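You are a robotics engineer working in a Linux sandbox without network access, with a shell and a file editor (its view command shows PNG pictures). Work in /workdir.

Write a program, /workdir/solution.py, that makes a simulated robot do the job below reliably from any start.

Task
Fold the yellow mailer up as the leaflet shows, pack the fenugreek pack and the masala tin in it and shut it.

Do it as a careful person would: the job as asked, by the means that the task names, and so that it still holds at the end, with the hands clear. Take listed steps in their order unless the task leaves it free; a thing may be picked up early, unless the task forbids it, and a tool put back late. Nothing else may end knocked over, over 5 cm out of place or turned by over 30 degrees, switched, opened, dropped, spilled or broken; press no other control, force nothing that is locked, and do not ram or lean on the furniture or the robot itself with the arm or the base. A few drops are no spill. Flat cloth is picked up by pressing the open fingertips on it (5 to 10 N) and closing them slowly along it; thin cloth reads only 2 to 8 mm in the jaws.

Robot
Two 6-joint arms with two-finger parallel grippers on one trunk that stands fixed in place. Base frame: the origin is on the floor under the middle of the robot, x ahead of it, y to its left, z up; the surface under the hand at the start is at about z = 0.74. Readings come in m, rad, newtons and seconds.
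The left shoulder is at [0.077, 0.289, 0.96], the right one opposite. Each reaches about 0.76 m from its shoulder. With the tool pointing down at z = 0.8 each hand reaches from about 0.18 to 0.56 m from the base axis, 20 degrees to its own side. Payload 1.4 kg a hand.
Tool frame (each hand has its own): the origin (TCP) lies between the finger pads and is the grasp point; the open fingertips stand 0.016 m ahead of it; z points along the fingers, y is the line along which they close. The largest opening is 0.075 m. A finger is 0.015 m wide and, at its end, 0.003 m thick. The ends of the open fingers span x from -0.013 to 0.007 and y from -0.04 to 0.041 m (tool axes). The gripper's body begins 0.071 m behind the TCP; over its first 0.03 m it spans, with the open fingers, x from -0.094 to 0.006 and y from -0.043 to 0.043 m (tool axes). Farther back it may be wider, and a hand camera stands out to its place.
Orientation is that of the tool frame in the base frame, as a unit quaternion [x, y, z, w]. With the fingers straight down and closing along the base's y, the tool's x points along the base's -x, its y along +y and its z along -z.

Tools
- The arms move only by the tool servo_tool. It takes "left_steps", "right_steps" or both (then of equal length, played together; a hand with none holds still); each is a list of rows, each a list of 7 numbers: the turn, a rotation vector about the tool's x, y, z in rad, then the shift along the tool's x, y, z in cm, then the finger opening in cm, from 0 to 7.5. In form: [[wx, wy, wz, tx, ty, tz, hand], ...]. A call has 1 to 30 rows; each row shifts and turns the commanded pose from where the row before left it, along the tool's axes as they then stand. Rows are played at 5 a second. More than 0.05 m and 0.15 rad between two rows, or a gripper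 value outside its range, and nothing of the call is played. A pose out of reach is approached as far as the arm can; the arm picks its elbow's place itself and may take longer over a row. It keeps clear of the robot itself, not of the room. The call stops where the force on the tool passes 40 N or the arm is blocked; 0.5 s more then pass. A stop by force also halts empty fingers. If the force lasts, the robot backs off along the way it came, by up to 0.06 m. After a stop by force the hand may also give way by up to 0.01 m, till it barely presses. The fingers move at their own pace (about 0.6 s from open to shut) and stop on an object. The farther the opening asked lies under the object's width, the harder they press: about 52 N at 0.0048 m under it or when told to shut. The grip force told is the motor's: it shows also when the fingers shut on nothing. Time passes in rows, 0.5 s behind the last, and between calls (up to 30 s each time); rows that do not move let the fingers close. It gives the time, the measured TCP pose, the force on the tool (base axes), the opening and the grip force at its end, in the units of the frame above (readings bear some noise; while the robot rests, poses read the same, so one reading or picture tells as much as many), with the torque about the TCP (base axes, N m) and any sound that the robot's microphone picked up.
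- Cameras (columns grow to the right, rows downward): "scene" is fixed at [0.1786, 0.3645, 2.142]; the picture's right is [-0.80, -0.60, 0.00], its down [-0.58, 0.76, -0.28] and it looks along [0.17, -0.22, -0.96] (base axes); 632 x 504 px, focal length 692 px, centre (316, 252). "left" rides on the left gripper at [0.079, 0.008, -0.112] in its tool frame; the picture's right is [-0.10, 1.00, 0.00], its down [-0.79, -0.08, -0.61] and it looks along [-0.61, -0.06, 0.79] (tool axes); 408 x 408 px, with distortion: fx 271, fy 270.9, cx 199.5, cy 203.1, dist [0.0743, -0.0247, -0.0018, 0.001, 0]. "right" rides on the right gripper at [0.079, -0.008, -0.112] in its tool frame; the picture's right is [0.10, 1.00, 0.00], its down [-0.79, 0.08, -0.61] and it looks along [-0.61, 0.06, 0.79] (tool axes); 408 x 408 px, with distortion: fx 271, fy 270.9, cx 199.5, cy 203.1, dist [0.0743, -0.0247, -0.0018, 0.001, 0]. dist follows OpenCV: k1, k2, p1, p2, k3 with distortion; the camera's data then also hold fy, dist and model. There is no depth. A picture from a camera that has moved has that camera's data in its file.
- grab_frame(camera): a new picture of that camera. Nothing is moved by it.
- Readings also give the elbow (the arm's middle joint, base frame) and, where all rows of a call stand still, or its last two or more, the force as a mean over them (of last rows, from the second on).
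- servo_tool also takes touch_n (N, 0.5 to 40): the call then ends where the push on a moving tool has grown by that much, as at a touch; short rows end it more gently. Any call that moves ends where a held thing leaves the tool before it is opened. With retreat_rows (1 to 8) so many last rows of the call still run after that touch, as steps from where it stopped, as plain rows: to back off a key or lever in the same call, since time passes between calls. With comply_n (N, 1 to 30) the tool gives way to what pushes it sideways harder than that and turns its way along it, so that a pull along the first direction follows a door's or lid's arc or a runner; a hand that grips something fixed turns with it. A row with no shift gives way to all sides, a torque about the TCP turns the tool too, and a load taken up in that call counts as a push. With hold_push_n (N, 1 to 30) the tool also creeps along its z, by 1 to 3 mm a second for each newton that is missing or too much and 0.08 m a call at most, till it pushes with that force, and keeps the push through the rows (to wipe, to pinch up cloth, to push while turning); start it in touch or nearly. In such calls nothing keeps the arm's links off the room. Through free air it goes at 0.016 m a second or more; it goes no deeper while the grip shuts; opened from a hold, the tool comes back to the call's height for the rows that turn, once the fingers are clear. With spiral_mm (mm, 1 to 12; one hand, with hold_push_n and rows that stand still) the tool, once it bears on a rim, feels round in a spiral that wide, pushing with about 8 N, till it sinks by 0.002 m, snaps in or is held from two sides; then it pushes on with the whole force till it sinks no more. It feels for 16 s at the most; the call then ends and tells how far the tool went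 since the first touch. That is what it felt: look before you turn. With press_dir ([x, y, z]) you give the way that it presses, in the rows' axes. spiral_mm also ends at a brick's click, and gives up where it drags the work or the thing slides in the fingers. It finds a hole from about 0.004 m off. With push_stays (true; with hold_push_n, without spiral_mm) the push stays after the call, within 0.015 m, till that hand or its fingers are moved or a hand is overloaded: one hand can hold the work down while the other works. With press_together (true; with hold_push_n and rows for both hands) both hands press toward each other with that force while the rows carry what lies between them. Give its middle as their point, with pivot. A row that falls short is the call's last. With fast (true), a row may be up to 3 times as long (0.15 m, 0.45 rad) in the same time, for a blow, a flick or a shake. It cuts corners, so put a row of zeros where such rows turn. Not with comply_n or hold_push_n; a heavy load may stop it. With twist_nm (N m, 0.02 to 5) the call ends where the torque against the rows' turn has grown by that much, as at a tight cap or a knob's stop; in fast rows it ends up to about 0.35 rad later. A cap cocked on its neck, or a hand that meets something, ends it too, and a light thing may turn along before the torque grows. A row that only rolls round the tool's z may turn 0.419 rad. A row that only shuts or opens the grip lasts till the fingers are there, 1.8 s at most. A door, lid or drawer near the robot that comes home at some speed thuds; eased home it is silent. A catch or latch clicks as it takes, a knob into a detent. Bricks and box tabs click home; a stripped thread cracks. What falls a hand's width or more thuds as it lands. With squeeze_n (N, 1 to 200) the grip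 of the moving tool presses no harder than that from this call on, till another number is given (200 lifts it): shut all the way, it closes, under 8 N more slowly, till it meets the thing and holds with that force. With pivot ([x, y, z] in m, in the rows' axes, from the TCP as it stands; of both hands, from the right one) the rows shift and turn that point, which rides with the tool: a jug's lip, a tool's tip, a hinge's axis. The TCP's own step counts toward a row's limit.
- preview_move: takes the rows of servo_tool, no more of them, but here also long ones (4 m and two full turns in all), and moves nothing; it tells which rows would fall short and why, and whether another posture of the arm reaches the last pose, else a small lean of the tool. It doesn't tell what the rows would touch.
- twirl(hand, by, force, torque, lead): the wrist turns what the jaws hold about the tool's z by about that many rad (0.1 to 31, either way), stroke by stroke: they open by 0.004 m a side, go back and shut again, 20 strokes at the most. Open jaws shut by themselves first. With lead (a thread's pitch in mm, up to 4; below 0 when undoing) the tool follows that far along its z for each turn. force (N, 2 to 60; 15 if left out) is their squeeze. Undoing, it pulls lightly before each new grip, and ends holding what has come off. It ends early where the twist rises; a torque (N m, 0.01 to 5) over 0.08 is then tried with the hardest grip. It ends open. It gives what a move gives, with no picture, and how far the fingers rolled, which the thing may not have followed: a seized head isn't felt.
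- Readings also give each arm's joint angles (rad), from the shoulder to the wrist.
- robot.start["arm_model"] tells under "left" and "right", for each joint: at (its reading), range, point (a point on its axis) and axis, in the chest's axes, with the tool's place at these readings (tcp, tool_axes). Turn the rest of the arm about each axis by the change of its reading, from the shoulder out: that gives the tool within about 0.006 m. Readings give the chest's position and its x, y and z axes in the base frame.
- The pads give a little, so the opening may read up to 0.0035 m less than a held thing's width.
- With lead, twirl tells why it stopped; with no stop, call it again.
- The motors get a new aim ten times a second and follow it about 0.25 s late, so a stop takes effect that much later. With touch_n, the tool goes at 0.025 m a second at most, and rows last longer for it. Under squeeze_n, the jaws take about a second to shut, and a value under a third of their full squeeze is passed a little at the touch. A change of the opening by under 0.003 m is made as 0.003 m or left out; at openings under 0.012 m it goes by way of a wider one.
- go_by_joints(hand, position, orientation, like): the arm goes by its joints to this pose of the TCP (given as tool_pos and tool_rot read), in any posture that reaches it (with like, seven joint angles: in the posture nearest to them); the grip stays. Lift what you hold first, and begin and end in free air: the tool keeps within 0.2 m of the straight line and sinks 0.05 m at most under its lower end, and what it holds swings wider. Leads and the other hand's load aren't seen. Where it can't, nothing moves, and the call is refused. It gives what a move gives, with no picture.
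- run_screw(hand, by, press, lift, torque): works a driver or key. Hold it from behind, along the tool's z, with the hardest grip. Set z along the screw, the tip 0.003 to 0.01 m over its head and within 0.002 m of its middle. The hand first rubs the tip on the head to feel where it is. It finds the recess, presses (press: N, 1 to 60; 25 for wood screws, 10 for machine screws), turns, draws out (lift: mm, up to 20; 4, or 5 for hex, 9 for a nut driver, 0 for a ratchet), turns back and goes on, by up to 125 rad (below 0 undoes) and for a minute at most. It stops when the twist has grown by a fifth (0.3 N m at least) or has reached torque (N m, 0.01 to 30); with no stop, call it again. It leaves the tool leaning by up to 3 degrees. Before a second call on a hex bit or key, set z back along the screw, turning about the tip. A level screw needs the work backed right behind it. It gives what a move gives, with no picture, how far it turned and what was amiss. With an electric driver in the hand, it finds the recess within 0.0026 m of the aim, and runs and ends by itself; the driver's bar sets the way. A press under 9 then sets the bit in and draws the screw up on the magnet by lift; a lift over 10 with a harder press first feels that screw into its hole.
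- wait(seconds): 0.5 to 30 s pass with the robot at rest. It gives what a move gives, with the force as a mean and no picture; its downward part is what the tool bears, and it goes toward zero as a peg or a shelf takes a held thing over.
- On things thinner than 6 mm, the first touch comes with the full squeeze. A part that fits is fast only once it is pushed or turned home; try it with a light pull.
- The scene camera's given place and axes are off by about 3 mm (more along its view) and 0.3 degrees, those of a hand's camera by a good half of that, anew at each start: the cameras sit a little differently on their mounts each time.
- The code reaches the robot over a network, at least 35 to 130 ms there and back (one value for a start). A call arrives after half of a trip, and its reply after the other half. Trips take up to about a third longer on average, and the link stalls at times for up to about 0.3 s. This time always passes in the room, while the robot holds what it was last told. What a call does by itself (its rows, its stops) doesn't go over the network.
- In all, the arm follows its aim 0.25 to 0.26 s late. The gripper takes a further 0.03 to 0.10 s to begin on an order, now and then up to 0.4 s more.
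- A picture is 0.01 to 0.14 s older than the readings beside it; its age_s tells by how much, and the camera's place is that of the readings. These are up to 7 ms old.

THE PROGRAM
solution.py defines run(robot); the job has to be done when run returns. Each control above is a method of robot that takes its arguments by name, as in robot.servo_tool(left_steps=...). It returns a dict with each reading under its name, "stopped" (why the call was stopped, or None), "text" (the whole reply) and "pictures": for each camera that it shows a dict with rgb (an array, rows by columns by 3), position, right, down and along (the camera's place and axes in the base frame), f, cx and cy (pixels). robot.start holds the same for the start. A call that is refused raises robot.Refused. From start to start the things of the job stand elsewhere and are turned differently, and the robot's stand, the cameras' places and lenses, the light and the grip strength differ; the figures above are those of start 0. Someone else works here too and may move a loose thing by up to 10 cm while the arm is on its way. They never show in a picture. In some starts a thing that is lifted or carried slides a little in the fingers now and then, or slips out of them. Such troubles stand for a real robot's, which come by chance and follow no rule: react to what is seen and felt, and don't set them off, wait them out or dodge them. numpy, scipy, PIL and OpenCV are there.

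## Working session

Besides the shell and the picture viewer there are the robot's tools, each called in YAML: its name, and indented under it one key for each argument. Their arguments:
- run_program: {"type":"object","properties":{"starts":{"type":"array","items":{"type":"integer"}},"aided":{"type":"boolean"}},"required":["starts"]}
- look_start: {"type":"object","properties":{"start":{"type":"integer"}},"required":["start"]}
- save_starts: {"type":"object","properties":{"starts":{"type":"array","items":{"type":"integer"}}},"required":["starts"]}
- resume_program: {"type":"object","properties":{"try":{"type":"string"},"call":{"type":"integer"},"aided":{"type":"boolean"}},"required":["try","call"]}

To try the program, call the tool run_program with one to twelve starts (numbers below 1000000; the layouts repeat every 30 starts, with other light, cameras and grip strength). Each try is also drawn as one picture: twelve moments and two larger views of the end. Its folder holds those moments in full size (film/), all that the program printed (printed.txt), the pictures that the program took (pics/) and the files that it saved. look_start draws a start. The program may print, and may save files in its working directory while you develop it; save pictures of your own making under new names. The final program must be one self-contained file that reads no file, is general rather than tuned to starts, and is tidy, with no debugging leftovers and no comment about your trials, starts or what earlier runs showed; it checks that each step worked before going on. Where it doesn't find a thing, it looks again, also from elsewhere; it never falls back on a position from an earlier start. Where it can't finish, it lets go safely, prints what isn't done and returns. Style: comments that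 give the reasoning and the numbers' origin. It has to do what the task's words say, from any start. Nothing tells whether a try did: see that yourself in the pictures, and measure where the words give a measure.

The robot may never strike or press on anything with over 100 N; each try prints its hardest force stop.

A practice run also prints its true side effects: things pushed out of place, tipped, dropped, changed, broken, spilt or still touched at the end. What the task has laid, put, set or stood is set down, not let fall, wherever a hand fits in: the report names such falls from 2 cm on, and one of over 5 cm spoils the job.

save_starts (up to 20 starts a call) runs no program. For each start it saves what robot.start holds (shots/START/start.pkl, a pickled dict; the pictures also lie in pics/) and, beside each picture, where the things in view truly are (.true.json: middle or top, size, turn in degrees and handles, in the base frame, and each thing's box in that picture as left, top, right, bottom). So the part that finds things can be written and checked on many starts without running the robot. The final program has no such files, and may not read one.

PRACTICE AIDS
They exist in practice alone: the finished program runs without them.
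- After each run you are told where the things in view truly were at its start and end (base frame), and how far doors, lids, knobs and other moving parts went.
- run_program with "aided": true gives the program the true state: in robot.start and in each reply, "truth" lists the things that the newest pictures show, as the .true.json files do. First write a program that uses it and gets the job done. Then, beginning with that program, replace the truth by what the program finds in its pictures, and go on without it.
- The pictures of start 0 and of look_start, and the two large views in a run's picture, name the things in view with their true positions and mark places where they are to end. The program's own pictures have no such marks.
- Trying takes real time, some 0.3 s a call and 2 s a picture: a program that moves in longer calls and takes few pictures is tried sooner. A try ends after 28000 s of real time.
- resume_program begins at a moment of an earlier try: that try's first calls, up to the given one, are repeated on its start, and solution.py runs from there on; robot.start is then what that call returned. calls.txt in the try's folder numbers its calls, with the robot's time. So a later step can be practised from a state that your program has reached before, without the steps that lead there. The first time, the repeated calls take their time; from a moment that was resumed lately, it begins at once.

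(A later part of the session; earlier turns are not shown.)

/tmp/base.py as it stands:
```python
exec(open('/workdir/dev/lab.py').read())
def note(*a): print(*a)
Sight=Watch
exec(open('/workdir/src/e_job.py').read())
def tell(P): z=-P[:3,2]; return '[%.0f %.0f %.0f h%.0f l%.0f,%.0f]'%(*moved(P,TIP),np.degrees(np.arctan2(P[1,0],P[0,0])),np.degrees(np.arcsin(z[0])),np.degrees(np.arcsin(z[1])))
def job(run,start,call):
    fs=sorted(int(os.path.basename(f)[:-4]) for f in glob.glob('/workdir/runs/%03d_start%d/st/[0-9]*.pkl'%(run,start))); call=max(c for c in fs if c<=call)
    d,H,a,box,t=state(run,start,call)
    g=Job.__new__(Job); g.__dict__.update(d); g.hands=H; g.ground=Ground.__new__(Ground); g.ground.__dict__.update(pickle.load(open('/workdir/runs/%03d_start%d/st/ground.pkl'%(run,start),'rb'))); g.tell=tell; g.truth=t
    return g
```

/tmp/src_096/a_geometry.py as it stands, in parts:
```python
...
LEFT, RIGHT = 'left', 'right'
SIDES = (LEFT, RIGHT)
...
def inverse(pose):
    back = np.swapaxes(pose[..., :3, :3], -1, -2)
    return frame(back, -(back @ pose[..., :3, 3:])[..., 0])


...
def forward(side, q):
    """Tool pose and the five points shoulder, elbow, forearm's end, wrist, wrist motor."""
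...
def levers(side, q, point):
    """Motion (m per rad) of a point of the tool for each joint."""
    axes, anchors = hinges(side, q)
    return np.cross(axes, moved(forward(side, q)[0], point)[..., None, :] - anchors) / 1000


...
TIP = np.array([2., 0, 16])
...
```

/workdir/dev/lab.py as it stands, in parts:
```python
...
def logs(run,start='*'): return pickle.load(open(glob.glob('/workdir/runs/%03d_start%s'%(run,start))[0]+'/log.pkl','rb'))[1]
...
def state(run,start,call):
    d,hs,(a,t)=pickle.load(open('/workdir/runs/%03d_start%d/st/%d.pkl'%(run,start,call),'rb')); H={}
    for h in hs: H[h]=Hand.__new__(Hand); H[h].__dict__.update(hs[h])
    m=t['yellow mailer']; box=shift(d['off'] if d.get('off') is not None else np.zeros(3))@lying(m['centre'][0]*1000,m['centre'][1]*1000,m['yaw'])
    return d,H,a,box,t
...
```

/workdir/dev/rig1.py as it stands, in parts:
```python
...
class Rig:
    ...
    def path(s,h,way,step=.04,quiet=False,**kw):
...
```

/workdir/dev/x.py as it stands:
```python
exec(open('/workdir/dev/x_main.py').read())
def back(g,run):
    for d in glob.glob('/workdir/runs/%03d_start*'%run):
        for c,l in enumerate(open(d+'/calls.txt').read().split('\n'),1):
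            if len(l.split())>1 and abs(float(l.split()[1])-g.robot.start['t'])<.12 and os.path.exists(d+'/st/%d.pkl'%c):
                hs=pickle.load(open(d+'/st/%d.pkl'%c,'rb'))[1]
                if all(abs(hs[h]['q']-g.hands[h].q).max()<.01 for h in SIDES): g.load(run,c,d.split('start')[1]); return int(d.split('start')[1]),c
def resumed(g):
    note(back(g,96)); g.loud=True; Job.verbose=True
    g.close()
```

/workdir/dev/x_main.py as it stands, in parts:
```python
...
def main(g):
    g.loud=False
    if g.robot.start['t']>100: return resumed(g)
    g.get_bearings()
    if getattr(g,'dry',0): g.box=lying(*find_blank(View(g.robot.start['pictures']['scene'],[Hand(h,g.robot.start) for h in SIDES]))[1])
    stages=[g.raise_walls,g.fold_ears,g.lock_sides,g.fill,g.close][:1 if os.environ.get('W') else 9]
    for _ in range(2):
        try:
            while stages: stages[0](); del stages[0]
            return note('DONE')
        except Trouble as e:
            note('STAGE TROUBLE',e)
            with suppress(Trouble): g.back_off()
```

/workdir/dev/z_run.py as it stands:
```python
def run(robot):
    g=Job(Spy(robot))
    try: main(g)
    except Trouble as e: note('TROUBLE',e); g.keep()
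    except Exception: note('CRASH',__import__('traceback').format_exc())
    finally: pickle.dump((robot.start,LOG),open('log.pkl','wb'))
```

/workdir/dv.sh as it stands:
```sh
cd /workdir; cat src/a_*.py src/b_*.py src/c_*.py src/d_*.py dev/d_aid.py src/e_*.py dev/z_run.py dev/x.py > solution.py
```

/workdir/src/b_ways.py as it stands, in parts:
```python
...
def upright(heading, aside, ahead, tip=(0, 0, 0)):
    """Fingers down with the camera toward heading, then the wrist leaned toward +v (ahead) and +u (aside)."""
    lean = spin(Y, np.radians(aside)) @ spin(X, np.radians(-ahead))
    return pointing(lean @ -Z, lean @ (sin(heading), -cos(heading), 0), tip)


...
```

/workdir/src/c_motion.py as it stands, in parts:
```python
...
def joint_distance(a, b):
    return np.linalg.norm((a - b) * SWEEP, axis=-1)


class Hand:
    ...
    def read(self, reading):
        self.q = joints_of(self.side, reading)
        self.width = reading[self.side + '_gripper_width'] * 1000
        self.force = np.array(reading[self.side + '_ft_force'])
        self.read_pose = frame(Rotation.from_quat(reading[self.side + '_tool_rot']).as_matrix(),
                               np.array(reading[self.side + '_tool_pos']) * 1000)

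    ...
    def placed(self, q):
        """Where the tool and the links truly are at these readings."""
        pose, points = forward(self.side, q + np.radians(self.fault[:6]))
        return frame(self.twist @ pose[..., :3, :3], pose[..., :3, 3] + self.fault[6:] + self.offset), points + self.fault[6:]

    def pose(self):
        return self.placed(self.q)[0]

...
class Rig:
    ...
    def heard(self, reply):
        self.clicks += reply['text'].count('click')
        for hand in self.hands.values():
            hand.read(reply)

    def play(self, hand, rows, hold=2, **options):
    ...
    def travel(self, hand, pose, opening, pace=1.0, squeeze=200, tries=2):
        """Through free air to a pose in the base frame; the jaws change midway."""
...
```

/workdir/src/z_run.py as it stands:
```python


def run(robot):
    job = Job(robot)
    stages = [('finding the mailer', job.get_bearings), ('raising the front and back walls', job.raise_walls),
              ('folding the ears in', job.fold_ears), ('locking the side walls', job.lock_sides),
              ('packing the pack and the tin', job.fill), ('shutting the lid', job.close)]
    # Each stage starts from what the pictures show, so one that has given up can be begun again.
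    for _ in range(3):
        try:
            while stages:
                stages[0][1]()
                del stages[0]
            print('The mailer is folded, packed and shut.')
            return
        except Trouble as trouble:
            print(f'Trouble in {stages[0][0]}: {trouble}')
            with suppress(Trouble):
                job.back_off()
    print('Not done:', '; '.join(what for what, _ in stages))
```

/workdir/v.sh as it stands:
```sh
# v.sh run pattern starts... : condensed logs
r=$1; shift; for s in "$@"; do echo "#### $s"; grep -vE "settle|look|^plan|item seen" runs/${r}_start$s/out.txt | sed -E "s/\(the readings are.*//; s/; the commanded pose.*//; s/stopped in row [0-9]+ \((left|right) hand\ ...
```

```bash
cd /workdir; cat > /tmp/cb.py <<'E'
import sys,re,glob
key=sys.argv[1]; names=sys.argv[2].split(',')
for run in sys.argv[3:]:
  for f in sorted(glob.glob('runs/%s_start*/out.txt'%run)):
    st={}; cur=None
    for l in list(open(f))+['-- end']:
        for k,v in re.findall(r' ([A-Z]+)=(-?\d+)',l):
            st[k]=int(v)
            if cur and k in names: cur['mx'][k]=max(cur['mx'].get(k,-99),int(v))
        if l.startswith('-- ') and ' not ' in l or l.startswith('-- end') or 'in the way' in l:
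            if cur: print(run,f.split('/')[1][-2:],l0,cur['yaw'],cur['plan'],' '.join('%s %s>%s>%s'%(k,cur['s0'].get(k),cur['mx'].get(k),st.get(k)) for k in names),cur['B'],cur['T'])
            cur=dict(mx={},plan='',B='',s0=dict(st),yaw=yaw,T='') if key in l else None; l0=l.split()[-1]
        m=re.search(r'== t=\d+ \[(.*?)\]',l)
        if m:
            yaw='(%.0f %.0f %.0f)'%tuple(map(float,m[1].split()))
            if cur and not cur['plan']: cur['yaw']='d'+yaw
        if cur:
            if l.startswith('plan'): cur['plan']=l.strip()[5:].replace('right room','r').replace('left room','l')
            if l.startswith('TROUBLE'): cur['T']=l[8:40].strip()
            m=re.search(r'B\(.*?\)',l)
            if m and cur['plan'] and '==' not in l: cur['B']=m[0]
E
python3 /tmp/cb.py "back wall not up" BW 096 103; python3 /tmp/cb.py "right wall not locked 0" RBE,RLW,ROW 096 103 | cut -c1-150
```

```text
096 42 0 (413 165 -115) 0.36 r 5 [-177 -18 2 h15 l-31,-8] [82 90 45 h-68 l38,30] BW 76>148>86  
096 45 0 (398 197 -115) 0.27 r 5 [-177 -18 2 h30 l-27,-15] [82 90 45 h-68 l38,30] BW 76>148>86  
096 46 0 (384 291 -119) 0.41 r 5 [-165 -18 2 h30 l-27,-15] [82 90 45 h-68 l38,30] BW 75>145>83  
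096 46 1 (384 291 -120) 0.52 r 6 [-165 -18 2 h30 l-27,-15] [82 84 48 h-68 l38,30] BW 83>146>85  
096 47 0 (415 192 -125) 0.45 r 5 [-177 -18 2 h30 l-27,-15] [82 90 45 h-72 l30,30] BW 76>146>84  
096 48 0 (425 194 -114) 0.16 r 4 [-177 -18 2 h30 l-27,-15] [82 91 44 h-65 l45,30] BW 75>138>79 B(2 -25 -8) 
096 48 1 (400 202 -123) 0.47 r 5 [-177 -18 2 h30 l-27,-15] [82 89 46 h-72 l30,30] BW 79>147>85  
096 49 0 (403 170 -116) 0.38 r 5 [-177 -18 2 h30 l-27,-15] [82 89 45 h-72 l30,30] BW 76>148>85  
096 50 0 (370 147 -119) 0.36 r 5 [-177 -18 2 h30 l-27,-15] [82 90 45 h-72 l30,30] BW 77>148>85  
096 51 0 (400 280 -115) 0.14 r 5 [-190 -18 1 h-60 l-4,7] [82 89 45 h-68 l38,30] BW 76>146>84  
096 52 0 (402 244 -114) 0.23 r 4 [-177 -18 2 h30 l-27,-15] [82 91 44 h-65 l45,30] BW 76>138>78 B(2 -23 -7) 
096 52 1 (382 253 -121) 0.43 r 5 [-177 -18 2 h30 l-27,-15] [82 88 46 h-72 l30,30] BW 78>147>85  
096 53 0 (422 164 -114) 0.28 r 4 [-177 -18 2 h15 l-31,-8] [82 91 44 h-65 l45,30] BW 75>138>77 B(-0 -24 -7) 
096 53 1 (400 174 -121) 0.44 r 5 [-177 -18 2 h30 l-27,-15] [82 88 46 h-72 l30,30] BW 77>146>84 B(1 -7 -3) 
103 54 0 (365 202 -125) 0.69 r 9 [-177 -18 2 h30 l-27,-15] [82 93 45 h-24 l35,45] BW 78>147>85  
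103 55 0 (394 205 -134) 0.58 r 9 [-177 -8 2 h45 l-22,-22] [82 92 46 h-24 l35,45] BW 78>128>78 B(-3 -22 -6) 
103 55 1 (380 221 -141) 0.35 r 9 [-190 -18 2 h60 l-15,-27] [82 92 45 h-24 l35,45] BW 78>135>78 B(-2 -23 -6) 
103 56 0 (382 158 -113) 0.45 r 5 [-190 -18 1 h-60 l-8,14] [82 97 43 h-70 l29,32] BW 76>147>84 B(-2 -6 -2) 
103 57 0 (395 318 -117) 0.12 r 4 [-177 -8 2 h45 l-22,-22] [82 98 42 h-63 l44,32] BW 74>145>83  
103 57 1 (395 319 -118) 0.34 r 7 [-177 -8 2 h45 l-22,-22] [82 91 47 h-50 l50,32] BW 83>144>84  
103 58 0 (364 239 -124) 0.67 r 9 [-177 -18 2 h30 l-27,-15] [82 93 45 h-24 l35,45] BW 77>147>85  
103 60 0 (396 285 -134) 0.29 r 9 [-190 -18 2 h-45 l-0,-0] [82 93 45 h-24 l35,45] BW 77>147>85 B(-0 -4 -1) 
103 61 0 (440 198 -125) 0.17 r 5 [-177 -8 2 h45 l-22,-22] [82 97 43 h-70 l29,32] BW 75>146>84  
103 74 0 (392 276 -116) 0.23 r 5 [-177 -18 2 h30 l-27,-15] [82 97 42 h-63 l44,32] BW 76>144>83 B(1 -5 -1) 
103 74 1 (388 277 -117) 0.35 r 6 [-177 -18 2 h30 l-27,-15] [82 90 47 h-66 l37,32] BW 83>146>85  
103 78 0 (411 246 -130) 0.56 r 9 [-177 -8 2 h45 l-22,-22] [82 92 46 h-24 l35,45] BW 78>147>85  
096 42 0 (404 78 -86) 0.26 r 6 [-86 -75 77 h178 l-30,-3] [192 -20 58 h-118 l33,-38] RBE 81>103>89 RLW 2>None>2 ROW 45>90>90 B(-3 -4 2) 
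096 45 0 d(401 158 -76) 0.19 r 6 [-86 -71 78 h178 l-30,-3] [191 -20 60 h-118 l33,-38] RBE 83>97>90 RLW 2>None>2 ROW 46>90>90 B(2 -4 0) 
096 46 0 d(401 200 -75) 0.68 r 6 [-86 -72 78 h178 l-30,-3] [194 -20 56 h-118 l33,-38] RBE 80>90>90 RLW 2>None>2 ROW 45>90>90 B(-4 0 2) 
096 47 0 d(419 196 -76) 0.21 r 7 [-86 -77 77 h178 l-30,-3] [191 -28 61 h-113 l37,-31] RBE 81>92>90 RLW None>None>None ROW 46>90>89 B(0 -4 0) 
096 48 0 d(424 197 -76) 0.38 r 6 [-86 -74 77 h178 l-30,-3] [191 -20 61 h-118 l33,-38] RBE 80>96>90 RLW 2>None>2 ROW 47>90>90 B(1 -5 1) 
096 49 0 d(399 118 -76) 0.04 r 6 [-86 -78 76 h178 l-30,-3] [190 -20 62 h-118 l33,-38] RBE 82>106>90 RLW 2>None>2 ROW 47>90>90 B(-5 3 2) 
096 50 0 d(400 159 -76) -0.50 r 7 [-86 -72 78 h178 l-30,-3] [192 -28 59 h-113 l37,-31] RBE 85>106>90 RLW 2>None>2 ROW 45>90>90 B(3 -7 -0) 
096 51 0 d(418 120 -76) 0.03 r 7 [-86 -79 76 h178 l-30,-3] [192 -28 59 h-113 l37,-31] RBE 82>90>90 RLW 2>None>2 ROW 46>90>90 B(-0 -7 -0) 
096 52 0 d(403 160 -76) 0.42 r 6 [-86 -76 77 h178 l-30,-3] [190 -20 62 h-118 l33,-38] RBE 83>103>90 RLW 2>None>2 ROW 46>90>90 B(-4 3 2) 
096 53 0 d(427 162 -75) 0.59 r 6 [-86 -74 77 h178 l-30,-3] [193 -20 57 h-118 l33,-38] RBE 82>105>90 RLW 2>None>2 ROW 45>90>90 B(-6 5 2) 
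103 54 0 d(399 161 -75) 0.35 r 6 [-86 -71 78 h178 l-30,-3] [193 -20 58 h-118 l33,-38] RBE 82>103>90 RLW 2>None>2 ROW 46>90>90 B(-4 -0 2) 
103 55 0 d(372 158 -75) 0.36 r 6 [-86 -72 78 h178 l-30,-3] [191 -20 60 h-118 l33,-38] RBE 88>98>89 RLW 2>None>2 ROW 45>90>52 B(-6 2 1) 
103 56 0 d(373 158 -75) 0.44 r 6 [-86 -71 78 h178 l-30,-3] [189 -28 63 h-113 l37,-31] RBE 88>108>90 RLW 2>None>2 ROW 46>90>89 B(-4 -3 -1) 
103 57 0 d(400 202 -75) 0.59 r 6 [-86 -73 78 h178 l-30,-3] [192 -28 59 h-113 l37,-31] RBE 83>108>90 RLW 2>None>2 ROW 46>90>90  
103 58 0 d(391 152 -97)  RBE 82>None>82 RLW 31>None>31 ROW 46>None>46  the card leaves no room for the
103 60 0 (384 151 -78) -0.50 r 1 [-86 -76 77 h178 l-30,-3] [189 -44 63 h-113 l37,-31] RBE 82>120>84 RLW 31>111>55 ROW 46>90>54 B(-1 4 2) 
103 61 0 d(418 195 -86) -0.54 r 3 [-86 -73 78 h178 l-30,-3] [190 -20 61 h-113 l37,-31] RBE 85>101>90 RLW 1>None>1 ROW 46>90>90 B(-5 1 3) 
103 74 0 d(484 201 -55) 0.28 r 6 [-86 -76 77 h178 l-30,-3] [207 -20 29 h-118 l33,-38] RBE 85>None>85 RLW 2>None>2 ROW 32>None>32 B(-1 -8 1) no way to 
103 74 0 (454 211 -48) 0.67 r 10 [-74 -64 76 h177 l-45,-2] [126 -28 42 h-113 l38,-31] RBE 87>108>89 RLW -2>-1>-1 ROW 34>90>90 B(-22 -8 -1) 
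103 78 0 d(462 156 -86) -0.07 r 2 [-86 -73 78 h178 l-30,-3] [188 -36 64 h-113 l37,-31] RBE 84>137>85 RLW 18>30>28 ROW 47>90>30  the right arm was stop
```

```bash
cd /workdir; F='s/\(the readings are.*//; s/; the commanded pose.*//'; cat > /tmp/a.py <<'E'
exec(open('/tmp/base.py').read())
for c in (888,889,890,891,892,896,900,904,910,911):
    d,H,a,box,t=state(103,74,max(int(os.path.basename(f)[:-4]) for f in glob.glob('/workdir/runs/103_start74/st/[0-9]*.pkl') if int(os.path.basename(f)[:-4])<=c)); h=H[RIGHT]
    print(c,'true',tell(inverse(box)@h.pose()),'belief',tell(inverse(d['box'])@h.pose()),'goal',tell(inverse(d['box'])@h.placed(h.goal)[0]),'w%.1f'%h.width,h.force,h.offset,h.fault)
E
python3 /tmp/a.py; python3 /tmp/cb.py "lid not lifted" BW,RLW,LLW,TF,L 096 103 | cut -c1-190 | sed 's/None/-/g'
```

```text
888 true [60 -67 89 h4 l46,-2] belief [58 -68 89 h4 l46,-2] goal [59 -63 76 h3 l45,-2] w43.5 [-0.2  0.1  0.4] [0. 0. 0.] [-0.   0.1  0.6  3.  -0.3 -2.6 11.6  2.1 -1.8]
889 true [62 -67 87 h4 l47,-2] belief [65 -67 87 h6 l47,-1] goal [65 -61 74 h4 l46,-1] w43.5 [-0.2  0.1  0.4] [-0.2 -1.4 -1.5] [ 0.   0.1  0.7  2.9 -0.3 -2.6 11.8  1.8 -2. ]
890 true [23 -65 67 h3 l47,-3] belief [26 -66 67 h5 l47,-2] goal [31 -62 47 h3 l45,-2] w43.5 [-1.5 -5.3 -0.2] [-0.2 -1.4 -1.5] [ 0.   0.1  0.7  2.9 -0.3 -2.6 11.8  1.8 -2. ]
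891 true [79 -82 7 h-1 l33,-2] belief [85 -77 7 h2 l33,-1] goal [31 -64 47 h3 l45,-2] w1.0 [0.8 0.3 1.3] [-0.2 -1.4 -1.5] [ 0.   0.1  0.7  2.9 -0.3 -2.6 11.8  1.8 -2. ]
892 true [79 -82 6 h-1 l33,-2] belief [86 -77 6 h2 l33,-1] goal [31 -64 47 h3 l45,-2] w1.0 [0.1 0.1 0.7] [-0.2 -1.4 -1.5] [ 0.   0.1  0.7  2.9 -0.3 -2.6 11.8  1.8 -2. ]
896 true [73 -81 5 h-2 l32,-3] belief [79 -80 5 h0 l33,-2] goal [24 -64 47 h1 l45,-4] w1.0 [0.4 0.1 1.2] [-0.2 -1.4 -1.5] [ 0.   0.1  0.7  2.9 -0.3 -2.6 11.8  1.8 -2. ]
900 true [8 -75 4 h-18 l30,-11] belief [81 -81 4 h-0 l32,-2] goal [24 -64 47 h1 l45,-4] w1.0 [0.8 0.  1.2] [-0.2 -1.4 -1.5] [ 0.   0.1  0.7  2.9 -0.3 -2.6 11.8  1.8 -2. ]
904 true [-35 -84 1 h-12 l30,-8] belief [87 -81 1 h-0 l31,-2] goal [24 -64 47 h1 l45,-4] w1.0 [0.5 0.  1.1] [-0.2 -1.4 -1.5] [ 0.   0.1  0.7  2.9 -0.3 -2.6 11.8  1.8 -2. ]
910 true [-61 -97 97 h-3 l46,-8] belief [58 -81 97 h5 l47,-2] goal [62 -76 79 h3 l45,-2] w44.2 [ 0.4  3.1 -0.9] [-0.2 -1.4 -1.5] [ 0.   0.1  0.7  2.9 -0.3 -2.6 11.8  1.8 -2. ]
911 true [37 -126 228 h-98 l33,-25] belief [159 -96 228 h-89 l37,-19] goal [159 -90 213 h-89 l34,-19] w74.2 [2.1 2.6 0.8] [0. 0. 0.] [ 0.   0.1  0.7  2.9 -0.3 -2.6 11.8  1.8 -2. ]
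096 42 0 (413 165 -115) 0.45 r 12 [-190 -18 1 h-45 l-6,6] [121 195 43 h-59 l58,20] BW 29>76>76 RLW ->5>2 LLW ->->- TF ->->- L ->9>1  
096 44 0 d(379 280 -115) 0.64 r 13 [-190 -18 1 h-45 l-6,6] [121 197 35 h-51 l52,30] BW 24>22>22 RLW ->37>37 LLW ->->- TF ->->- L ->->-  
096 44 1 (380 280 -115) 0.92 r 13 [-190 -18 1 h-60 l-4,7] [126 188 56 h-51 l52,30] BW 22>26>26 RLW 37>->37 LLW ->->- TF ->->- L ->->-  
096 44 2 (379 281 -115) 1.01 r 13 [-190 -18 1 h-45 l-6,6] [128 186 61 h-76 l42,20] BW 26>->26 RLW 37>->37 LLW ->->- TF ->->- L ->->-  
096 44 3 (379 281 -115) 0.99 r 13 [-190 -18 1 h-45 l-6,6] [128 185 63 h-76 l42,20] BW 26>->26 RLW 37>->37 LLW ->->- TF ->->- L ->->-  
096 44 4 (379 280 -115) 0.59 r 13 [-190 -18 1 h-45 l-6,6] [128 185 63 h-76 l42,20] BW 26>->26 RLW 37>->37 LLW ->->- TF ->->- L ->->-  
096 44 5 d(397 317 -106) 0.84 r 13 [-190 -18 1 h-45 l-6,6] [127 185 63 h101 l65,20] BW 26>->26 RLW 37>->37 LLW ->->- TF ->->- L ->->-  
096 44 6 (397 317 -105) 0.93 r 13 [-190 -18 1 h-45 l-6,6] [127 185 63 h101 l65,20] BW 26>->26 RLW 37>->37 LLW ->->- TF ->->- L ->->-  lid not lifted
096 45 0 (396 198 -113) 0.45 r 11 [-190 -18 1 h-15 l-15,4] [121 199 31 h-59 l58,20] BW 23>->23 RLW ->->- LLW ->->- TF ->->- L ->->-  
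096 45 1 (396 198 -113) 0.48 r 11 [-190 -18 1 h-15 l-15,4] [121 198 32 h-59 l58,20] BW 23>->23 RLW ->->- LLW ->->- TF ->->- L ->->-  
096 45 2 (396 197 -113) 0.11 r 12 [-190 -18 1 h-15 l-15,4] [121 198 33 h-59 l58,20] BW 23>->23 RLW ->->- LLW ->->- TF ->->- L ->->-  
096 45 3 (398 197 -115) -0.27 r 11 [-190 -18 1 h-45 l-6,6] [122 198 32 h-59 l58,20] BW 23>76>76 RLW ->4>2 LLW ->->- TF ->->- L ->9>1  
096 46 0 d(385 290 -119) 0.56 r 13 [-190 -18 1 h-45 l-6,6] [122 196 40 h-51 l52,30] BW 26>75>75 RLW ->4>2 LLW ->->- TF ->->- L 0>7>1  
096 47 0 d(415 192 -125) 0.45 r 13 [-190 -18 1 h-45 l-6,6] [68 254 68 h-51 l52,30] BW 24>103>76 RLW ->->- LLW ->->- TF ->->- L ->13>1  
096 48 0 (425 193 -114) 0.47 r 12 [-190 -18 1 h-45 l-6,6] [121 197 38 h-59 l58,20] BW 26>75>75 RLW ->5>2 LLW ->->- TF ->->- L ->8>1  
096 49 0 d(404 170 -116) 0.40 r 11 [-190 -18 1 h-45 l-6,6] [121 198 34 h-59 l58,20] BW 23>76>76 RLW ->5>2 LLW ->->- TF ->->- L ->9>1  
096 50 0 (372 146 -119) -0.01 r 13 [-190 -18 2 h-45 l-0,-0] [121 201 24 h-49 l45,30] BW 21>77>77 RLW ->9>2 LLW ->->- TF ->->- L ->->-  
096 51 0 d(401 279 -115) 0.52 r 12 [-190 -18 1 h-45 l-6,6] [121 198 35 h-59 l58,20] BW 24>76>76 RLW ->5>2 LLW ->->- TF ->->- L ->7>1  
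096 52 0 d(402 244 -114) 0.54 r 12 [-190 -18 1 h-45 l-6,6] [121 198 34 h-59 l58,20] BW 24>76>76 RLW ->4>2 LLW ->->- TF ->->- L ->8>1  
096 53 0 d(422 163 -114) 0.59 r 12 [-190 -18 1 h-45 l-6,6] [122 197 37 h-59 l58,20] BW 24>75>75 RLW ->6>2 LLW ->->- TF ->->- L ->8>1  
103 54 0 d(364 202 -124) 0.62 r 14 [-177 -18 2 h30 l-27,-15] [113 209 51 h-24 l35,45] BW 27>78>78 RLW 2>5>2 LLW ->->- TF ->->- L ->12>1  
103 55 0 d(394 205 -134) 0.88 r 12 [-177 -8 2 h45 l-22,-22] [112 208 54 h-22 l30,45] BW 29>78>78 RLW -1>6>2 LLW ->->- TF ->->- L ->12>1  
103 56 0 (382 159 -113) 0.39 r 16 [-165 -18 2 h15 l-31,-8] [113 204 66 h-73 l50,20] BW 36>76>76 RLW ->4>2 LLW ->->- TF ->->- L -2>12>1  
103 57 0 d(405 316 -114) -0.21 r 11 [-190 -18 1 h-45 l-6,6] [122 201 27 h-59 l58,20] BW 24>74>74 RLW ->4>2 LLW ->->- TF ->->- L ->5>1 B(1 -9 -2) 
103 58 0 d(364 238 -124) 0.60 r 13 [-190 -18 1 h-45 l-6,6] [112 213 41 h-66 l37,32] BW 26>->26 RLW ->70>39 LLW ->->- TF ->->- L ->->-  
103 58 1 (364 238 -124) 0.27 r 15 [-190 -18 1 h-45 l-6,6] [68 244 62 h-60 l50,32] BW 26>105>77 RLW 39>35>35 LLW ->->- TF ->->- L ->14>1  
103 60 0 d(384 293 -126) 0.53 r 17 [-177 -8 2 h45 l-22,-22] [112 212 45 h-66 l37,32] BW 26>24>24 RLW ->65>36 LLW ->->- TF ->->- L ->-2>-2 B(-6 6 -4) 
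103 60 1 (398 285 -134) 0.01 r 10 [-190 -18 2 h-45 l-0,-0] [68 247 51 h-60 l50,32] BW 24>77>77 RLW 36>->36 LLW ->->- TF ->->- L -2>12>1  
103 61 0 (440 198 -125) 0.64 r 13 [-177 -8 2 h45 l-22,-22] [112 194 83 h-35 l50,32] BW 42>75>75 RLW 1>->1 LLW ->->- TF ->->- L 1>10>1  
103 74 0 (392 276 -116) 0.27 r 16 [-190 -18 1 h-45 l-6,6] [111 210 50 h-36 l50,20] BW 28>76>76 RLW ->2>2 LLW ->->- TF ->->- L ->9>1  
103 78 0 d(382 282 -135) 0.39 r 9 [-190 -18 1 h-60 l-4,7] [111 211 46 h-21 l24,45] BW 26>70>64 RLW ->25>18 LLW ->->- TF ->-24>-44 L ->4>0 B(2 56 -1) 
103 78 1 (410 246 -130) 0.90 r 14 [-177 -8 2 h45 l-22,-22] [68 167 160 h-66 l37,32] BW 64>78>78 RLW 18>->18 LLW ->->- TF -44>->-44 L 0>12>1  
```

```bash
cd /workdir; cat > /tmp/a.py <<'E'
exec(open('/tmp/base.py').read())
for s in (54,55,56,57,58,60,61,74,78):
    L=logs(103,s); o={h:[] for h in SIDES}
    for l in L:
        if l[1] in SIDES and len(l)>6:
            h=l[6][l[1]]; o[l[1]].append((joint_distance(h['q'],h['goal']),np.linalg.norm((h['goal']-h['q'])@levers(l[1],h['q'],TIP))*1000))
    for h in SIDES:
        a=np.array(o[h]); n=len(a); print(s,h[0],'jd by sixths',[round(float(np.median(p[:,0]))) for p in np.array_split(a,6)],'max %.0f'%a[:,0].max(),'tip',[round(float(np.median(p[:,1]))) for p in np.array_split(a,6)],'max %.0f'%a[:,1].max())
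E
python3 /tmp/a.py
```

```text
54 l jd by sixths [7, 9, 9, 8, 9, 18] max 24 tip [4, 4, 5, 4, 5, 5] max 11
54 r jd by sixths [4, 3, 5, 4, 5, 6] max 11 tip [4, 3, 5, 4, 5, 5] max 9
55 l jd by sixths [3, 4, 5, 5, 6, 4] max 10 tip [3, 3, 3, 2, 4, 3] max 11
55 r jd by sixths [18, 15, 12, 5, 6, 4] max 25 tip [7, 6, 6, 4, 6, 5] max 27
56 l jd by sixths [4, 5, 6, 4, 3, 5] max 12 tip [2, 3, 5, 4, 3, 4] max 10
56 r jd by sixths [8, 15, 8, 8, 7, 7] max 21 tip [4, 6, 5, 7, 4, 6] max 14
57 l jd by sixths [5, 5, 5, 6, 4, 4] max 14 tip [4, 4, 4, 5, 4, 5] max 14
57 r jd by sixths [3, 5, 5, 3, 6, 6] max 12 tip [3, 5, 4, 3, 6, 5] max 11
58 l jd by sixths [5, 5, 6, 4, 4, 3] max 10 tip [6, 3, 4, 4, 3, 2] max 10
58 r jd by sixths [4, 3, 5, 4, 4, 4] max 9 tip [4, 3, 3, 4, 4, 4] max 11
60 l jd by sixths [5, 4, 6, 6, 7, 4] max 12 tip [5, 4, 3, 5, 7, 3] max 10
60 r jd by sixths [4, 4, 4, 6, 7, 9] max 13 tip [3, 3, 5, 9, 6, 7] max 13
61 l jd by sixths [6, 4, 6, 6, 4, 6] max 10 tip [5, 4, 7, 6, 4, 6] max 14
61 r jd by sixths [5, 5, 4, 3, 6, 4] max 20 tip [6, 6, 4, 3, 3, 5] max 12
74 l jd by sixths [4, 4, 5, 6, 8, 9] max 25 tip [3, 3, 4, 6, 5, 4] max 26
74 r jd by sixths [5, 4, 6, 8, 14, 18] max 28 tip [4, 4, 6, 7, 15, 13] max 32
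78 l jd by sixths [5, 4, 6, 5, 9, 8] max 17 tip [5, 3, 4, 4, 6, 7] max 12
78 r jd by sixths [5, 6, 4, 6, 4, 5] max 21 tip [6, 5, 5, 5, 4, 4] max 13
```

```bash
cd /workdir; cat > /tmp/a.py <<'E'
exec(open('/tmp/base.py').read())
for s,side in ((55,RIGHT),(56,RIGHT),(54,LEFT)):
    L=logs(103,s)
    print(s,[(l[0],round(float(joint_distance(l[6][side]['q'],l[6][side]['goal'])))) for l in L if l[1]==side and len(l)>6][:22])
    print([np.degrees(l[6][side]['q']-l[6][side]['goal']) for l in L if l[1]==side and len(l)>6][:8])
E
python3 /tmp/a.py | sed 's/array//g'; head -30 runs/103_start55/out.txt | cut -c1-200; grep -n "go_by" runs/103_start5[456]/calls.txt | head
```

```text
55 [(10, 2), (12, 1), (19, 24), (35, 23), (48, 24), (50, 12), (63, 18), (77, 18), (83, 22), (98, 17), (103, 11), (116, 25), (121, 12), (134, 17), (145, 16), (173, 15), (185, 20), (210, 20), (215, 9), (237, 16), (242, 14), (265, 12)]
[([-0.1,  0.3,  0.1,  0. ,  0.2,  0.4]), ([ 0. ,  0.1,  0.1,  0.1,  0.1, -0.2]), ([ 0. ,  2.8, -2.3,  3.5, -1.4, -0.5]), ([-0.7,  2.5, -2.8,  1.7, -0.5, -0.6]), ([-0.8,  2.4, -3.2,  1.9, -0.8, -0.8]), ([-0.9,  0. , -0.7,  2.2, -2.4,  0.4]), ([-0.8,  2.1, -1.8,  1.5, -1.5, -0.6]), ([-0.4,  1.9, -1.9,  1.8, -1.5, -0.7])]
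56 [(8, 3), (10, 5), (24, 21), (43, 12), (55, 7), (67, 15), (85, 10), (99, 7), (111, 9), (126, 7), (138, 14), (141, 7), (152, 17), (157, 5), (170, 9), (175, 19), (186, 18), (214, 15), (225, 18), (251, 14), (263, 11), (268, 6)]
[([ 0.2, -0.2,  0.3,  0.4,  0.4, -0.3]), ([ 0.1, -0.6,  0.5, -0.1,  0.2, -0.3]), ([-0.6,  2.2, -2.8,  2. , -0.4, -0.4]), ([-0.5,  1.5, -0.9,  1.6, -0.7, -0.7]), ([-0. ,  0.9, -0.4,  0.9,  0.6,  0. ]), ([-0.4,  1.8, -1.5,  1.5,  0.3, -0.4]), ([-0.2,  1.3, -0.9,  1.1,  0. , -0.4]), ([ 0.6, -0.1, -0.9,  0.1,  0.6,  1.3])]
54 [(9, 6), (14, 3), (23, 21), (39, 6), (53, 8), (58, 19), (73, 4), (77, 13), (87, 8), (91, 7), (103, 5), (108, 7), (117, 7), (135, 9), (152, 10), (159, 11), (179, 9), (183, 10), (191, 16), (197, 13), (219, 8), (223, 9)]
[([-0.2,  0.9,  0.3, -0.2, -0.5, -0.1]), ([-0.4,  0. , -0.4,  0.3, -0.1,  0.2]), ([-0.1,  1.7, -2.5,  3.7,  0.8,  0.2]), ([-0.5,  0.7, -0.4, -0. , -0.7, -1.2]), ([-0.5,  0.8, -0.7,  1. , -0.8, -0.7]), ([-0.4,  1.4, -2.8,  2.3,  0.5, -0.1]), ([-0.4,  0.2, -0.2, -0.3, -0.8, -1.1]), ([-0.3,  1.5, -1.6,  1.3,  0.2,  0.2])]
10 == t=19 [357.1  96.  -93.3] q90  
-- back wall not lifted 0
plan 1.98 left room 38 [-118 91 12 h173 l-18,-20]
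plan 1.81 right room 17 [118 88 17 h6 l12,-30]
12 look r [3.1 3.7 2.8] q51 of 82
 engaged -0.5 54.8
17 !! ['stopped in row 25 (right hand): the held thing left the tool; the commanded pose is now the measured one']
17 r 120 80 27 F 1 -2 2 w50 tilt14 B=14 BW=14
 levered 62 49.6
19 look r [ 3.6 -7.7 -0.9] q49 of 63
23 settle [[0,3,3],[1,0,3],[0,-1,3],[0,-1,2]]
24 r 117 92 5 F 1 -1 10 w75 tilt5 B=0 BW=7
25 r 119 87 -2 F -1 4 26 w74 BW=2 RLW=-3
26 r 119 83 -4 F -2 2 26 w55 tilt2 BW=9 RLW=-1
 engaged 1.5 55.1
27 r 119 69 27 F 2 -3 16 w55 BW=68 RBE=-6
 levered 62 55.1
29 r 116 88 23 F 1 -2 7 w55 B(2 4 1) BW=46 RBE=-4
30 r 114 92 30 F 0 -1 -1 w59 B(-2 8 2) BW=32 RBE=-1
35 == t=70 [365.8  99.4 -90.9] q77  
-- front wall not lifted 0
-- tip 32
plan 1.99 left room 16 [-70 91 40 h180 l-0,-10]
39 look l [0. 0. 0.] NOFIT
42 l -70 107 4 F -2 -4 2 w0 tilt32 B=32
48 == t=94 [367.1  99.5 -90.9] q80 tilt32 
-- front wall not lifted 1
-- raise_front 140 24
plan 1.38 right room 13 [15 -86 87 h29 l45,-24]
50 look r [ 3.   6.6 -4.9] q79 of 164
runs/103_start55/calls.txt:663:663 1345.7 s go_by_joints
```

```bash
cd /workdir; cp -r src /tmp/src_103; python3 - <<'E'
s=open('dev/x.py').read(); i=s.index('def resumed')
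open('dev/x.py','w').write(s[:i]+'''def resumed(g):
    note(back(g,103)); h=g.hands[RIGHT]; P0=h.placed(h.goal)[0]
    def say(w): note(w,'%.0f'%joint_distance(h.q,h.goal),np.degrees(h.q-h.goal),np.degrees(h.q-h.aim),(h.read_pose-forward(RIGHT,h.q)[0])[:3,3])
    def tour():
        for p in ((330,-300,950),(450,-100,900),(300,-450,1000),(420,-250,1050)):
            g.travel(h,upright(0,0,0,p),75,tries=0); say(' tour')
        g.travel(h,P0,75,tries=0); say(' home')
    say('start')
    for k in range(2):
        P=forward(RIGHT,h.aim)[0]
        r=g.robot.go_by_joints(hand=RIGHT,position=list(P[:3,3]/1000),orientation=list(Rotation.from_matrix(P[:3,:3]).as_quat())); g.heard(r); note(r['text'][:100].replace('\\n',' '),r['t']); say('gone')
        g.play(h,[],3); say('still')
        tour()
''')
E
sh dv.sh
```

```text
(no output)
```

resume_program:
  try: "103_start55"
  call: 35
  aided: true

```text
start 55: the program ran to its end; ended at 70 s after 0 calls; force stops 0; side effects: none; picture: runs/104_start55/film.png
truly, at the start (base frame, m): yellow mailer middle [0.353, 0.094, 0.741], turned -93.0 degrees; fenugreek pack middle [0.315, -0.278, 0.758], turned 42.0 degrees; yellow mailer inside top [0.357, 0.094, 0.743], turned -93.0 degrees; masala tin middle [0.378, -0.348, 0.758], turned 42.0 degrees; yellow mailer front wall middle [0.261, 0.099, 0.741], turned to 0.0 degrees (shut 90.0, open 0.0); yellow mailer right front ear middle [0.255, -0.028, 0.741], turned to -0.0 degrees (shut 90.0, open 0.0); bamboo board middle [0.347, -0.313, 0.744], turned 42.0 degrees; yellow mailer right outer wall middle [0.346, -0.041, 0.741], turned to 0.0 degrees (shut 90.0, open 0.0); yellow mailer right wall top middle [0.344, -0.075, 0.741], turned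 to 0.0 degrees (shut 90.0, open 0.0); yellow mailer right inner wall middle [0.342, -0.11, 0.741], turned to 0.0 degrees (shut 90.0, open 0.0); yellow mailer left front ear middle [0.269, 0.227, 0.741], turned to -0.0 degrees (shut 90.0, open 0.0); yellow mailer back wall middle [0.446, 0.089, 0.741], turned to -0.0 degrees (shut 90.0, open 0.0); yellow mailer right back ear middle [0.438, -0.038, 0.741], turned to 0.0 degrees (shut 90.0, open 0.0); yellow mailer left outer wall middle [0.361, 0.229, 0.741], turned to 0.0 degrees (shut 90.0, open 0.0); yellow mailer left wall top middle [0.363, 0.264, 0.741], turned to 0.0 degrees (shut 90.0, open 0.0); yellow mailer left back ear middle [0.452, 0.216, 0.741], turned to 0.0 degrees (shut 90.0, open 0.0)
truly, at the end (base frame, m): yellow mailer middle [0.362, 0.098, 0.742], turned -91.0 degrees; fenugreek pack middle [0.315, -0.278, 0.758], turned 42.0 degrees; yellow mailer inside top [0.366, 0.098, 0.743], turned -91.0 degrees; masala tin middle [0.378, -0.348, 0.758], turned 42.0 degrees; yellow mailer left inner wall middle [0.365, 0.302, 0.743], turned to 0.0 degrees (shut 90.0, open 0.0); yellow mailer left wall top middle [0.364, 0.268, 0.742], turned to 0.0 degrees (shut 90.0, open 0.0); yellow mailer left front ear middle [0.272, 0.226, 0.742], turned to 0.9 degrees (shut 90.0, open 0.0); yellow mailer left outer wall middle [0.364, 0.233, 0.742], turned to 0.6 degrees (shut 90.0, open 0.0); yellow mailer right lid wing middle [0.528, -0.02, 0.806], turned to -0.6 degrees (shut 90.0, open 0.0); yellow mailer right back ear middle [0.448, -0.031, 0.757], turned to -1.1 degrees (shut 90.0, open 0.0); yellow mailer left back ear middle [0.451, 0.224, 0.758], turned to -0.0 degrees (shut 90.0, open 0.0); yellow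 mailer right inner wall middle [0.359, -0.106, 0.743], turned to 0.8 degrees (shut 90.0, open 0.0); yellow mailer right wall top middle [0.36, -0.072, 0.742], turned to 1.2 degrees (shut 90.0, open 0.0); yellow mailer right outer wall middle [0.36, -0.037, 0.741], turned to -0.0 degrees (shut 90.0, open 0.0); yellow mailer left lid wing middle [0.531, 0.211, 0.806], turned to -0.0 degrees (shut 90.0, open 0.0); yellow mailer right front ear middle [0.268, -0.028, 0.742], turned to 0.0 degrees (shut 90.0, open 0.0)
truly, parts that move: yellow mailer front wall turns from 90 (shut) to 0 (open) degrees: 0 at the start, 0 to 0 on the way, 0 at the end; yellow mailer right front ear turns from 90 (shut) to 0 (open) degrees: -0 at the start, -0 to -0 on the way, 0 at the end; yellow mailer right outer wall turns from 90 (shut) to 0 (open) degrees: 0 at the start, -1.1 to 1.1 on the way, -0 at the end; yellow mailer right wall top turns from 90 (shut) to 0 (open) degrees: 0 at the start, 0 to 1.3 on the way, 1.2 at the end; yellow mailer right inner wall turns from 90 (shut) to 0 (open) degrees: 0 at the start, 0 to 0.8 on the way, 0.8 at the end; yellow mailer left front ear turns from 90 (shut) to 0 (open) degrees: -0 at the start, -0 to 0.9 on the way, 0.9 at the end; yellow mailer back wall turns from 90 (shut) to 0 (open) degrees: -0 at the start, -0 to 68.9 on the way, 32.1 at the end; yellow mailer right back ear turns from 90 (shut) to 0 (open) degrees: 0 at the start, -6.1 to 0.9 on the way, -1.1 at the end
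```

```bash
cd /workdir; cat runs/104_start55/out.txt | cut -c1-200; cat runs/104_start55/printed.txt | head
```

```text
CRASH Traceback (most recent call last):
  File "solution.py", line 2319, in run
    try: main(g)
         ~~~~^^^
  File "<string>", line 23, in main
  File "solution.py", line 1721, in get_bearings
    self.eye = camera_pose(self.robot.start['pictures']['scene'])[:3, 3]
                           ~~~~~~~~~~~~~~~~~~~~~~~~~~~~^^^^^^^^^
KeyError: 'scene'
```

```bash
cd /workdir; sed -i "s/g.robot.start\['t'\]>100/g.robot.start['t']>1/" dev/x_main.py; sh dv.sh
```

```text
(no output)
```

resume_program:
  try: "103_start55"
  call: 35
  aided: true

```text
start 55: the program ran to its end; ended at 73 s after 2 calls; force stops 0; side effects: none; picture: runs/105_start55/film.png
truly, at the start (base frame, m): yellow mailer middle [0.353, 0.094, 0.741], turned -93.0 degrees; fenugreek pack middle [0.315, -0.278, 0.758], turned 42.0 degrees; yellow mailer inside top [0.357, 0.094, 0.743], turned -93.0 degrees; masala tin middle [0.378, -0.348, 0.758], turned 42.0 degrees; yellow mailer front wall middle [0.261, 0.099, 0.741], turned to 0.0 degrees (shut 90.0, open 0.0); yellow mailer right front ear middle [0.255, -0.028, 0.741], turned to -0.0 degrees (shut 90.0, open 0.0); bamboo board middle [0.347, -0.313, 0.744], turned 42.0 degrees; yellow mailer right outer wall middle [0.346, -0.041, 0.741], turned to 0.0 degrees (shut 90.0, open 0.0); yellow mailer right wall top middle [0.344, -0.075, 0.741], turned to 0.0 degrees (shut 90.0, open 0.0); yellow mailer right inner wall middle [0.342, -0.11, 0.741], turned to 0.0 degrees (shut 90.0, open 0.0); yellow mailer left front ear middle [0.269, 0.227, 0.741], turned to -0.0 degrees (shut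 90.0, open 0.0); yellow mailer back wall middle [0.446, 0.089, 0.741], turned to -0.0 degrees (shut 90.0, open 0.0); yellow mailer right back ear middle [0.438, -0.038, 0.741], turned to 0.0 degrees (shut 90.0, open 0.0); yellow mailer left outer wall middle [0.361, 0.229, 0.741], turned to 0.0 degrees (shut 90.0, open 0.0); yellow mailer left wall top middle [0.363, 0.264, 0.741], turned to 0.0 degrees (shut 90.0, open 0.0); yellow mailer left back ear middle [0.452, 0.216, 0.741], turned to 0.0 degrees (shut 90.0, open 0.0)
truly, at the end (base frame, m): yellow mailer middle [0.362, 0.098, 0.742], turned -91.0 degrees; fenugreek pack middle [0.315, -0.278, 0.758], turned 42.0 degrees; yellow mailer inside top [0.366, 0.098, 0.743], turned -91.0 degrees; masala tin middle [0.378, -0.348, 0.758], turned 42.0 degrees; yellow mailer left inner wall middle [0.365, 0.302, 0.743], turned to 0.0 degrees (shut 90.0, open 0.0); yellow mailer left wall top middle [0.364, 0.268, 0.742], turned to 0.0 degrees (shut 90.0, open 0.0); yellow mailer left front ear middle [0.272, 0.226, 0.742], turned to 0.9 degrees (shut 90.0, open 0.0); yellow mailer left outer wall middle [0.364, 0.233, 0.742], turned to 0.6 degrees (shut 90.0, open 0.0); yellow mailer right lid wing middle [0.528, -0.02, 0.806], turned to -0.6 degrees (shut 90.0, open 0.0); yellow mailer left back ear middle [0.451, 0.224, 0.758], turned to -0.0 degrees (shut 90.0, open 0.0); yellow mailer right back ear middle [0.448, -0.031, 0.757], turned to -1.1 degrees (shut 90.0, open 0.0); yellow mailer right inner wall middle [0.359, -0.106, 0.743], turned to 0.8 degrees (shut 90.0, open 0.0); yellow mailer right wall top middle [0.36, -0.072, 0.742], turned to 1.2 degrees (shut 90.0, open 0.0); yellow mailer right outer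 wall middle [0.36, -0.037, 0.741], turned to -0.0 degrees (shut 90.0, open 0.0); yellow mailer left lid wing middle [0.531, 0.211, 0.806], turned to -0.0 degrees (shut 90.0, open 0.0); yellow mailer right front ear middle [0.268, -0.028, 0.742], turned to 0.0 degrees (shut 90.0, open 0.0)
truly, parts that move: yellow mailer front wall turns from 90 (shut) to 0 (open) degrees: 0 at the start, 0 to 0 on the way, 0 at the end; yellow mailer right front ear turns from 90 (shut) to 0 (open) degrees: -0 at the start, -0 to -0 on the way, 0 at the end; yellow mailer right outer wall turns from 90 (shut) to 0 (open) degrees: 0 at the start, 0 to 0 on the way, -0 at the end; yellow mailer right wall top turns from 90 (shut) to 0 (open) degrees: 0 at the start, 0 to 1.2 on the way, 1.2 at the end; yellow mailer right inner wall turns from 90 (shut) to 0 (open) degrees: 0 at the start, 0 to 0.8 on the way, 0.8 at the end; yellow mailer left front ear turns from 90 (shut) to 0 (open) degrees: -0 at the start, -0 to 0.9 on the way, 0.9 at the end; yellow mailer back wall turns from 90 (shut) to 0 (open) degrees: -0 at the start, -0 to -0 on the way, -0 at the end; yellow mailer right back ear turns from 90 (shut) to 0 (open) degrees: 0 at the start, -1.1 to 0 on the way, -1.1 at the end
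```

```bash
cd /workdir; cat runs/105_start55/out.txt | cut -c1-200
```

```text
(55, 35)
start 23 [-0.7  2.5 -2.8  1.7 -0.5 -0.6] [-0.3  3.7 -1.9  1.   0.3  0.2] [-0.1  0.1  0.2]
t: 71.2 left_tool_pos: [0.3053, 0.3098, 0.902] left_tool_rot: [0.697, -0.45, 0.461, 0.315] left_ft_f 71.2
gone 12 [-0.5  0.  -1.9  1.7 -0.6 -0.7] [-0.1  1.2 -1.   1.   0.2  0.1] [ 0.  -0.5 -0.3]
still 11 [-0.5 -0.  -1.8  1.5 -0.6 -0.7] [-0.1  1.2 -0.9  0.8  0.2  0.1] [-0.1 -0.4 -0.1]
TROUBLE the right arm does not reach there
```

```bash
cd /workdir; cat > /tmp/a.py <<'E'
exec(open('/tmp/base.py').read())
for run,s,cs in ((103,55,(660,661,663,664,665)),(103,60,(378,379,381,382,383))):
  for c in cs:
    g=job(run,s,c); h=g.hands[LEFT]; print(c,h.force,np.degrees(h.q-h.aim))
E
python3 /tmp/a.py; grep -c "left the tool" runs/103_start*/out.txt | tr '\n' ' '; cat dev/ed.py; cat mk.sh dd.sh; grep -n "go_by" dev/*.py ../workdir/util.py | head
```

```text
660 [-0.8 -0.8 11.3] [ 0.1 -1.5 -1.2 -1.3  4.3 -0.3]
661 [-1.   0.9 11.4] [ 0.3 -1.5 -1.3 -1.2  3.9 -0.2]
663 [-0.8  3.  12.3] [ 0.4 -1.5 -1.3 -1.2  4.  -0.2]
664 [-1.   0.2 10.3] [ 0.3 -1.5 -1.3 -1.   4.   0. ]
665 [-0.1 -0.2  8.9] [ 0.3 -1.5 -1.3 -0.9  4.1  0.1]
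378 [-2.  -2.5 11.9] [-0.1 -1.8 -0.9 -3.   2.1 -0.9]
379 [-1.1 -0.8 10.2] [-0.1 -1.8 -0.9 -3.   2.1 -0.9]
381 [-1.4 -0.6 13.1] [-0.1 -1.9 -1.  -2.9  2.1 -0.9]
382 [ 0.3 -0.5  7.2] [-0.1 -1.8 -1.  -2.9  2.1 -0.9]
383 [-0.9 -1.5  8.7] [-0.1 -1.9 -1.  -2.8  2.2 -0.6]
runs/103_start54/out.txt:1 runs/103_start55/out.txt:3 runs/103_start56/out.txt:2 runs/103_start57/out.txt:0 runs/103_start58/out.txt:0 runs/103_start59/out.txt:0 runs/103_start60/out.txt:0 runs/103_start61/out.txt:1 runs/103_start62/out.txt:0 runs/103_start73/out.txt:1 runs/103_start74/out.txt:2 runs/103_start78/out.txt:1 def sub(f,a,b,n=1):
    s=open(f).read(); assert s.count(a)>=1,(f,a); open(f,'w').write(s.replace(a,b) if n==0 else s.replace(a,b,n))
def between(f,a,b,new):
    s=open(f).read(); i=s.index(a); j=s.index(b,i) if b else len(s); open(f,'w').write(s[:i]+new+s[j:])
A,B,C,D,E,F,XX='src/a_geometry.py','src/b_ways.py','src/c_motion.py','src/d_sight.py','src/e_job.py','dev/d_aid.py','dev/x.py'
W='src/d_watch.py'
cd /workdir; cat src/a_*.py src/b_*.py src/c_*.py src/d_*.py dev/d_aid.py src/e_*.py dev/z_run.py dev/x.py > solution.py; python3 dev/dry.py "$@" 2>&1 | grep -v '^ *[~^]' | tail -n ${N:-14}
cd /workdir; cat src/a_*.py src/b_*.py src/c_*.py src/d_*.py dev/d_aid.py src/e_*.py dev/z_run.py dev/x.py > solution.py
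export OMP_NUM_THREADS=1 OPENBLAS_NUM_THREADS=1
echo "$@" | tr ' ' '\n' | xargs -P2 -I{} sh -c 'python3 dev/dry.py {} > /tmp/dry_{}.txt 2>&1'
for s in "$@"; do echo "#$s $(python3 dev/brief.py /tmp/dry_$s.txt)"; done
dev/x.py:18:        r=g.robot.go_by_joints(hand=RIGHT,position=list(P[:3,3]/1000),orientation=list(Rotation.from_matrix(P[:3,:3]).as_quat())); g.heard(r); note(r['text'][:100].replace('\n',' '),r['t']); say('gone')
```

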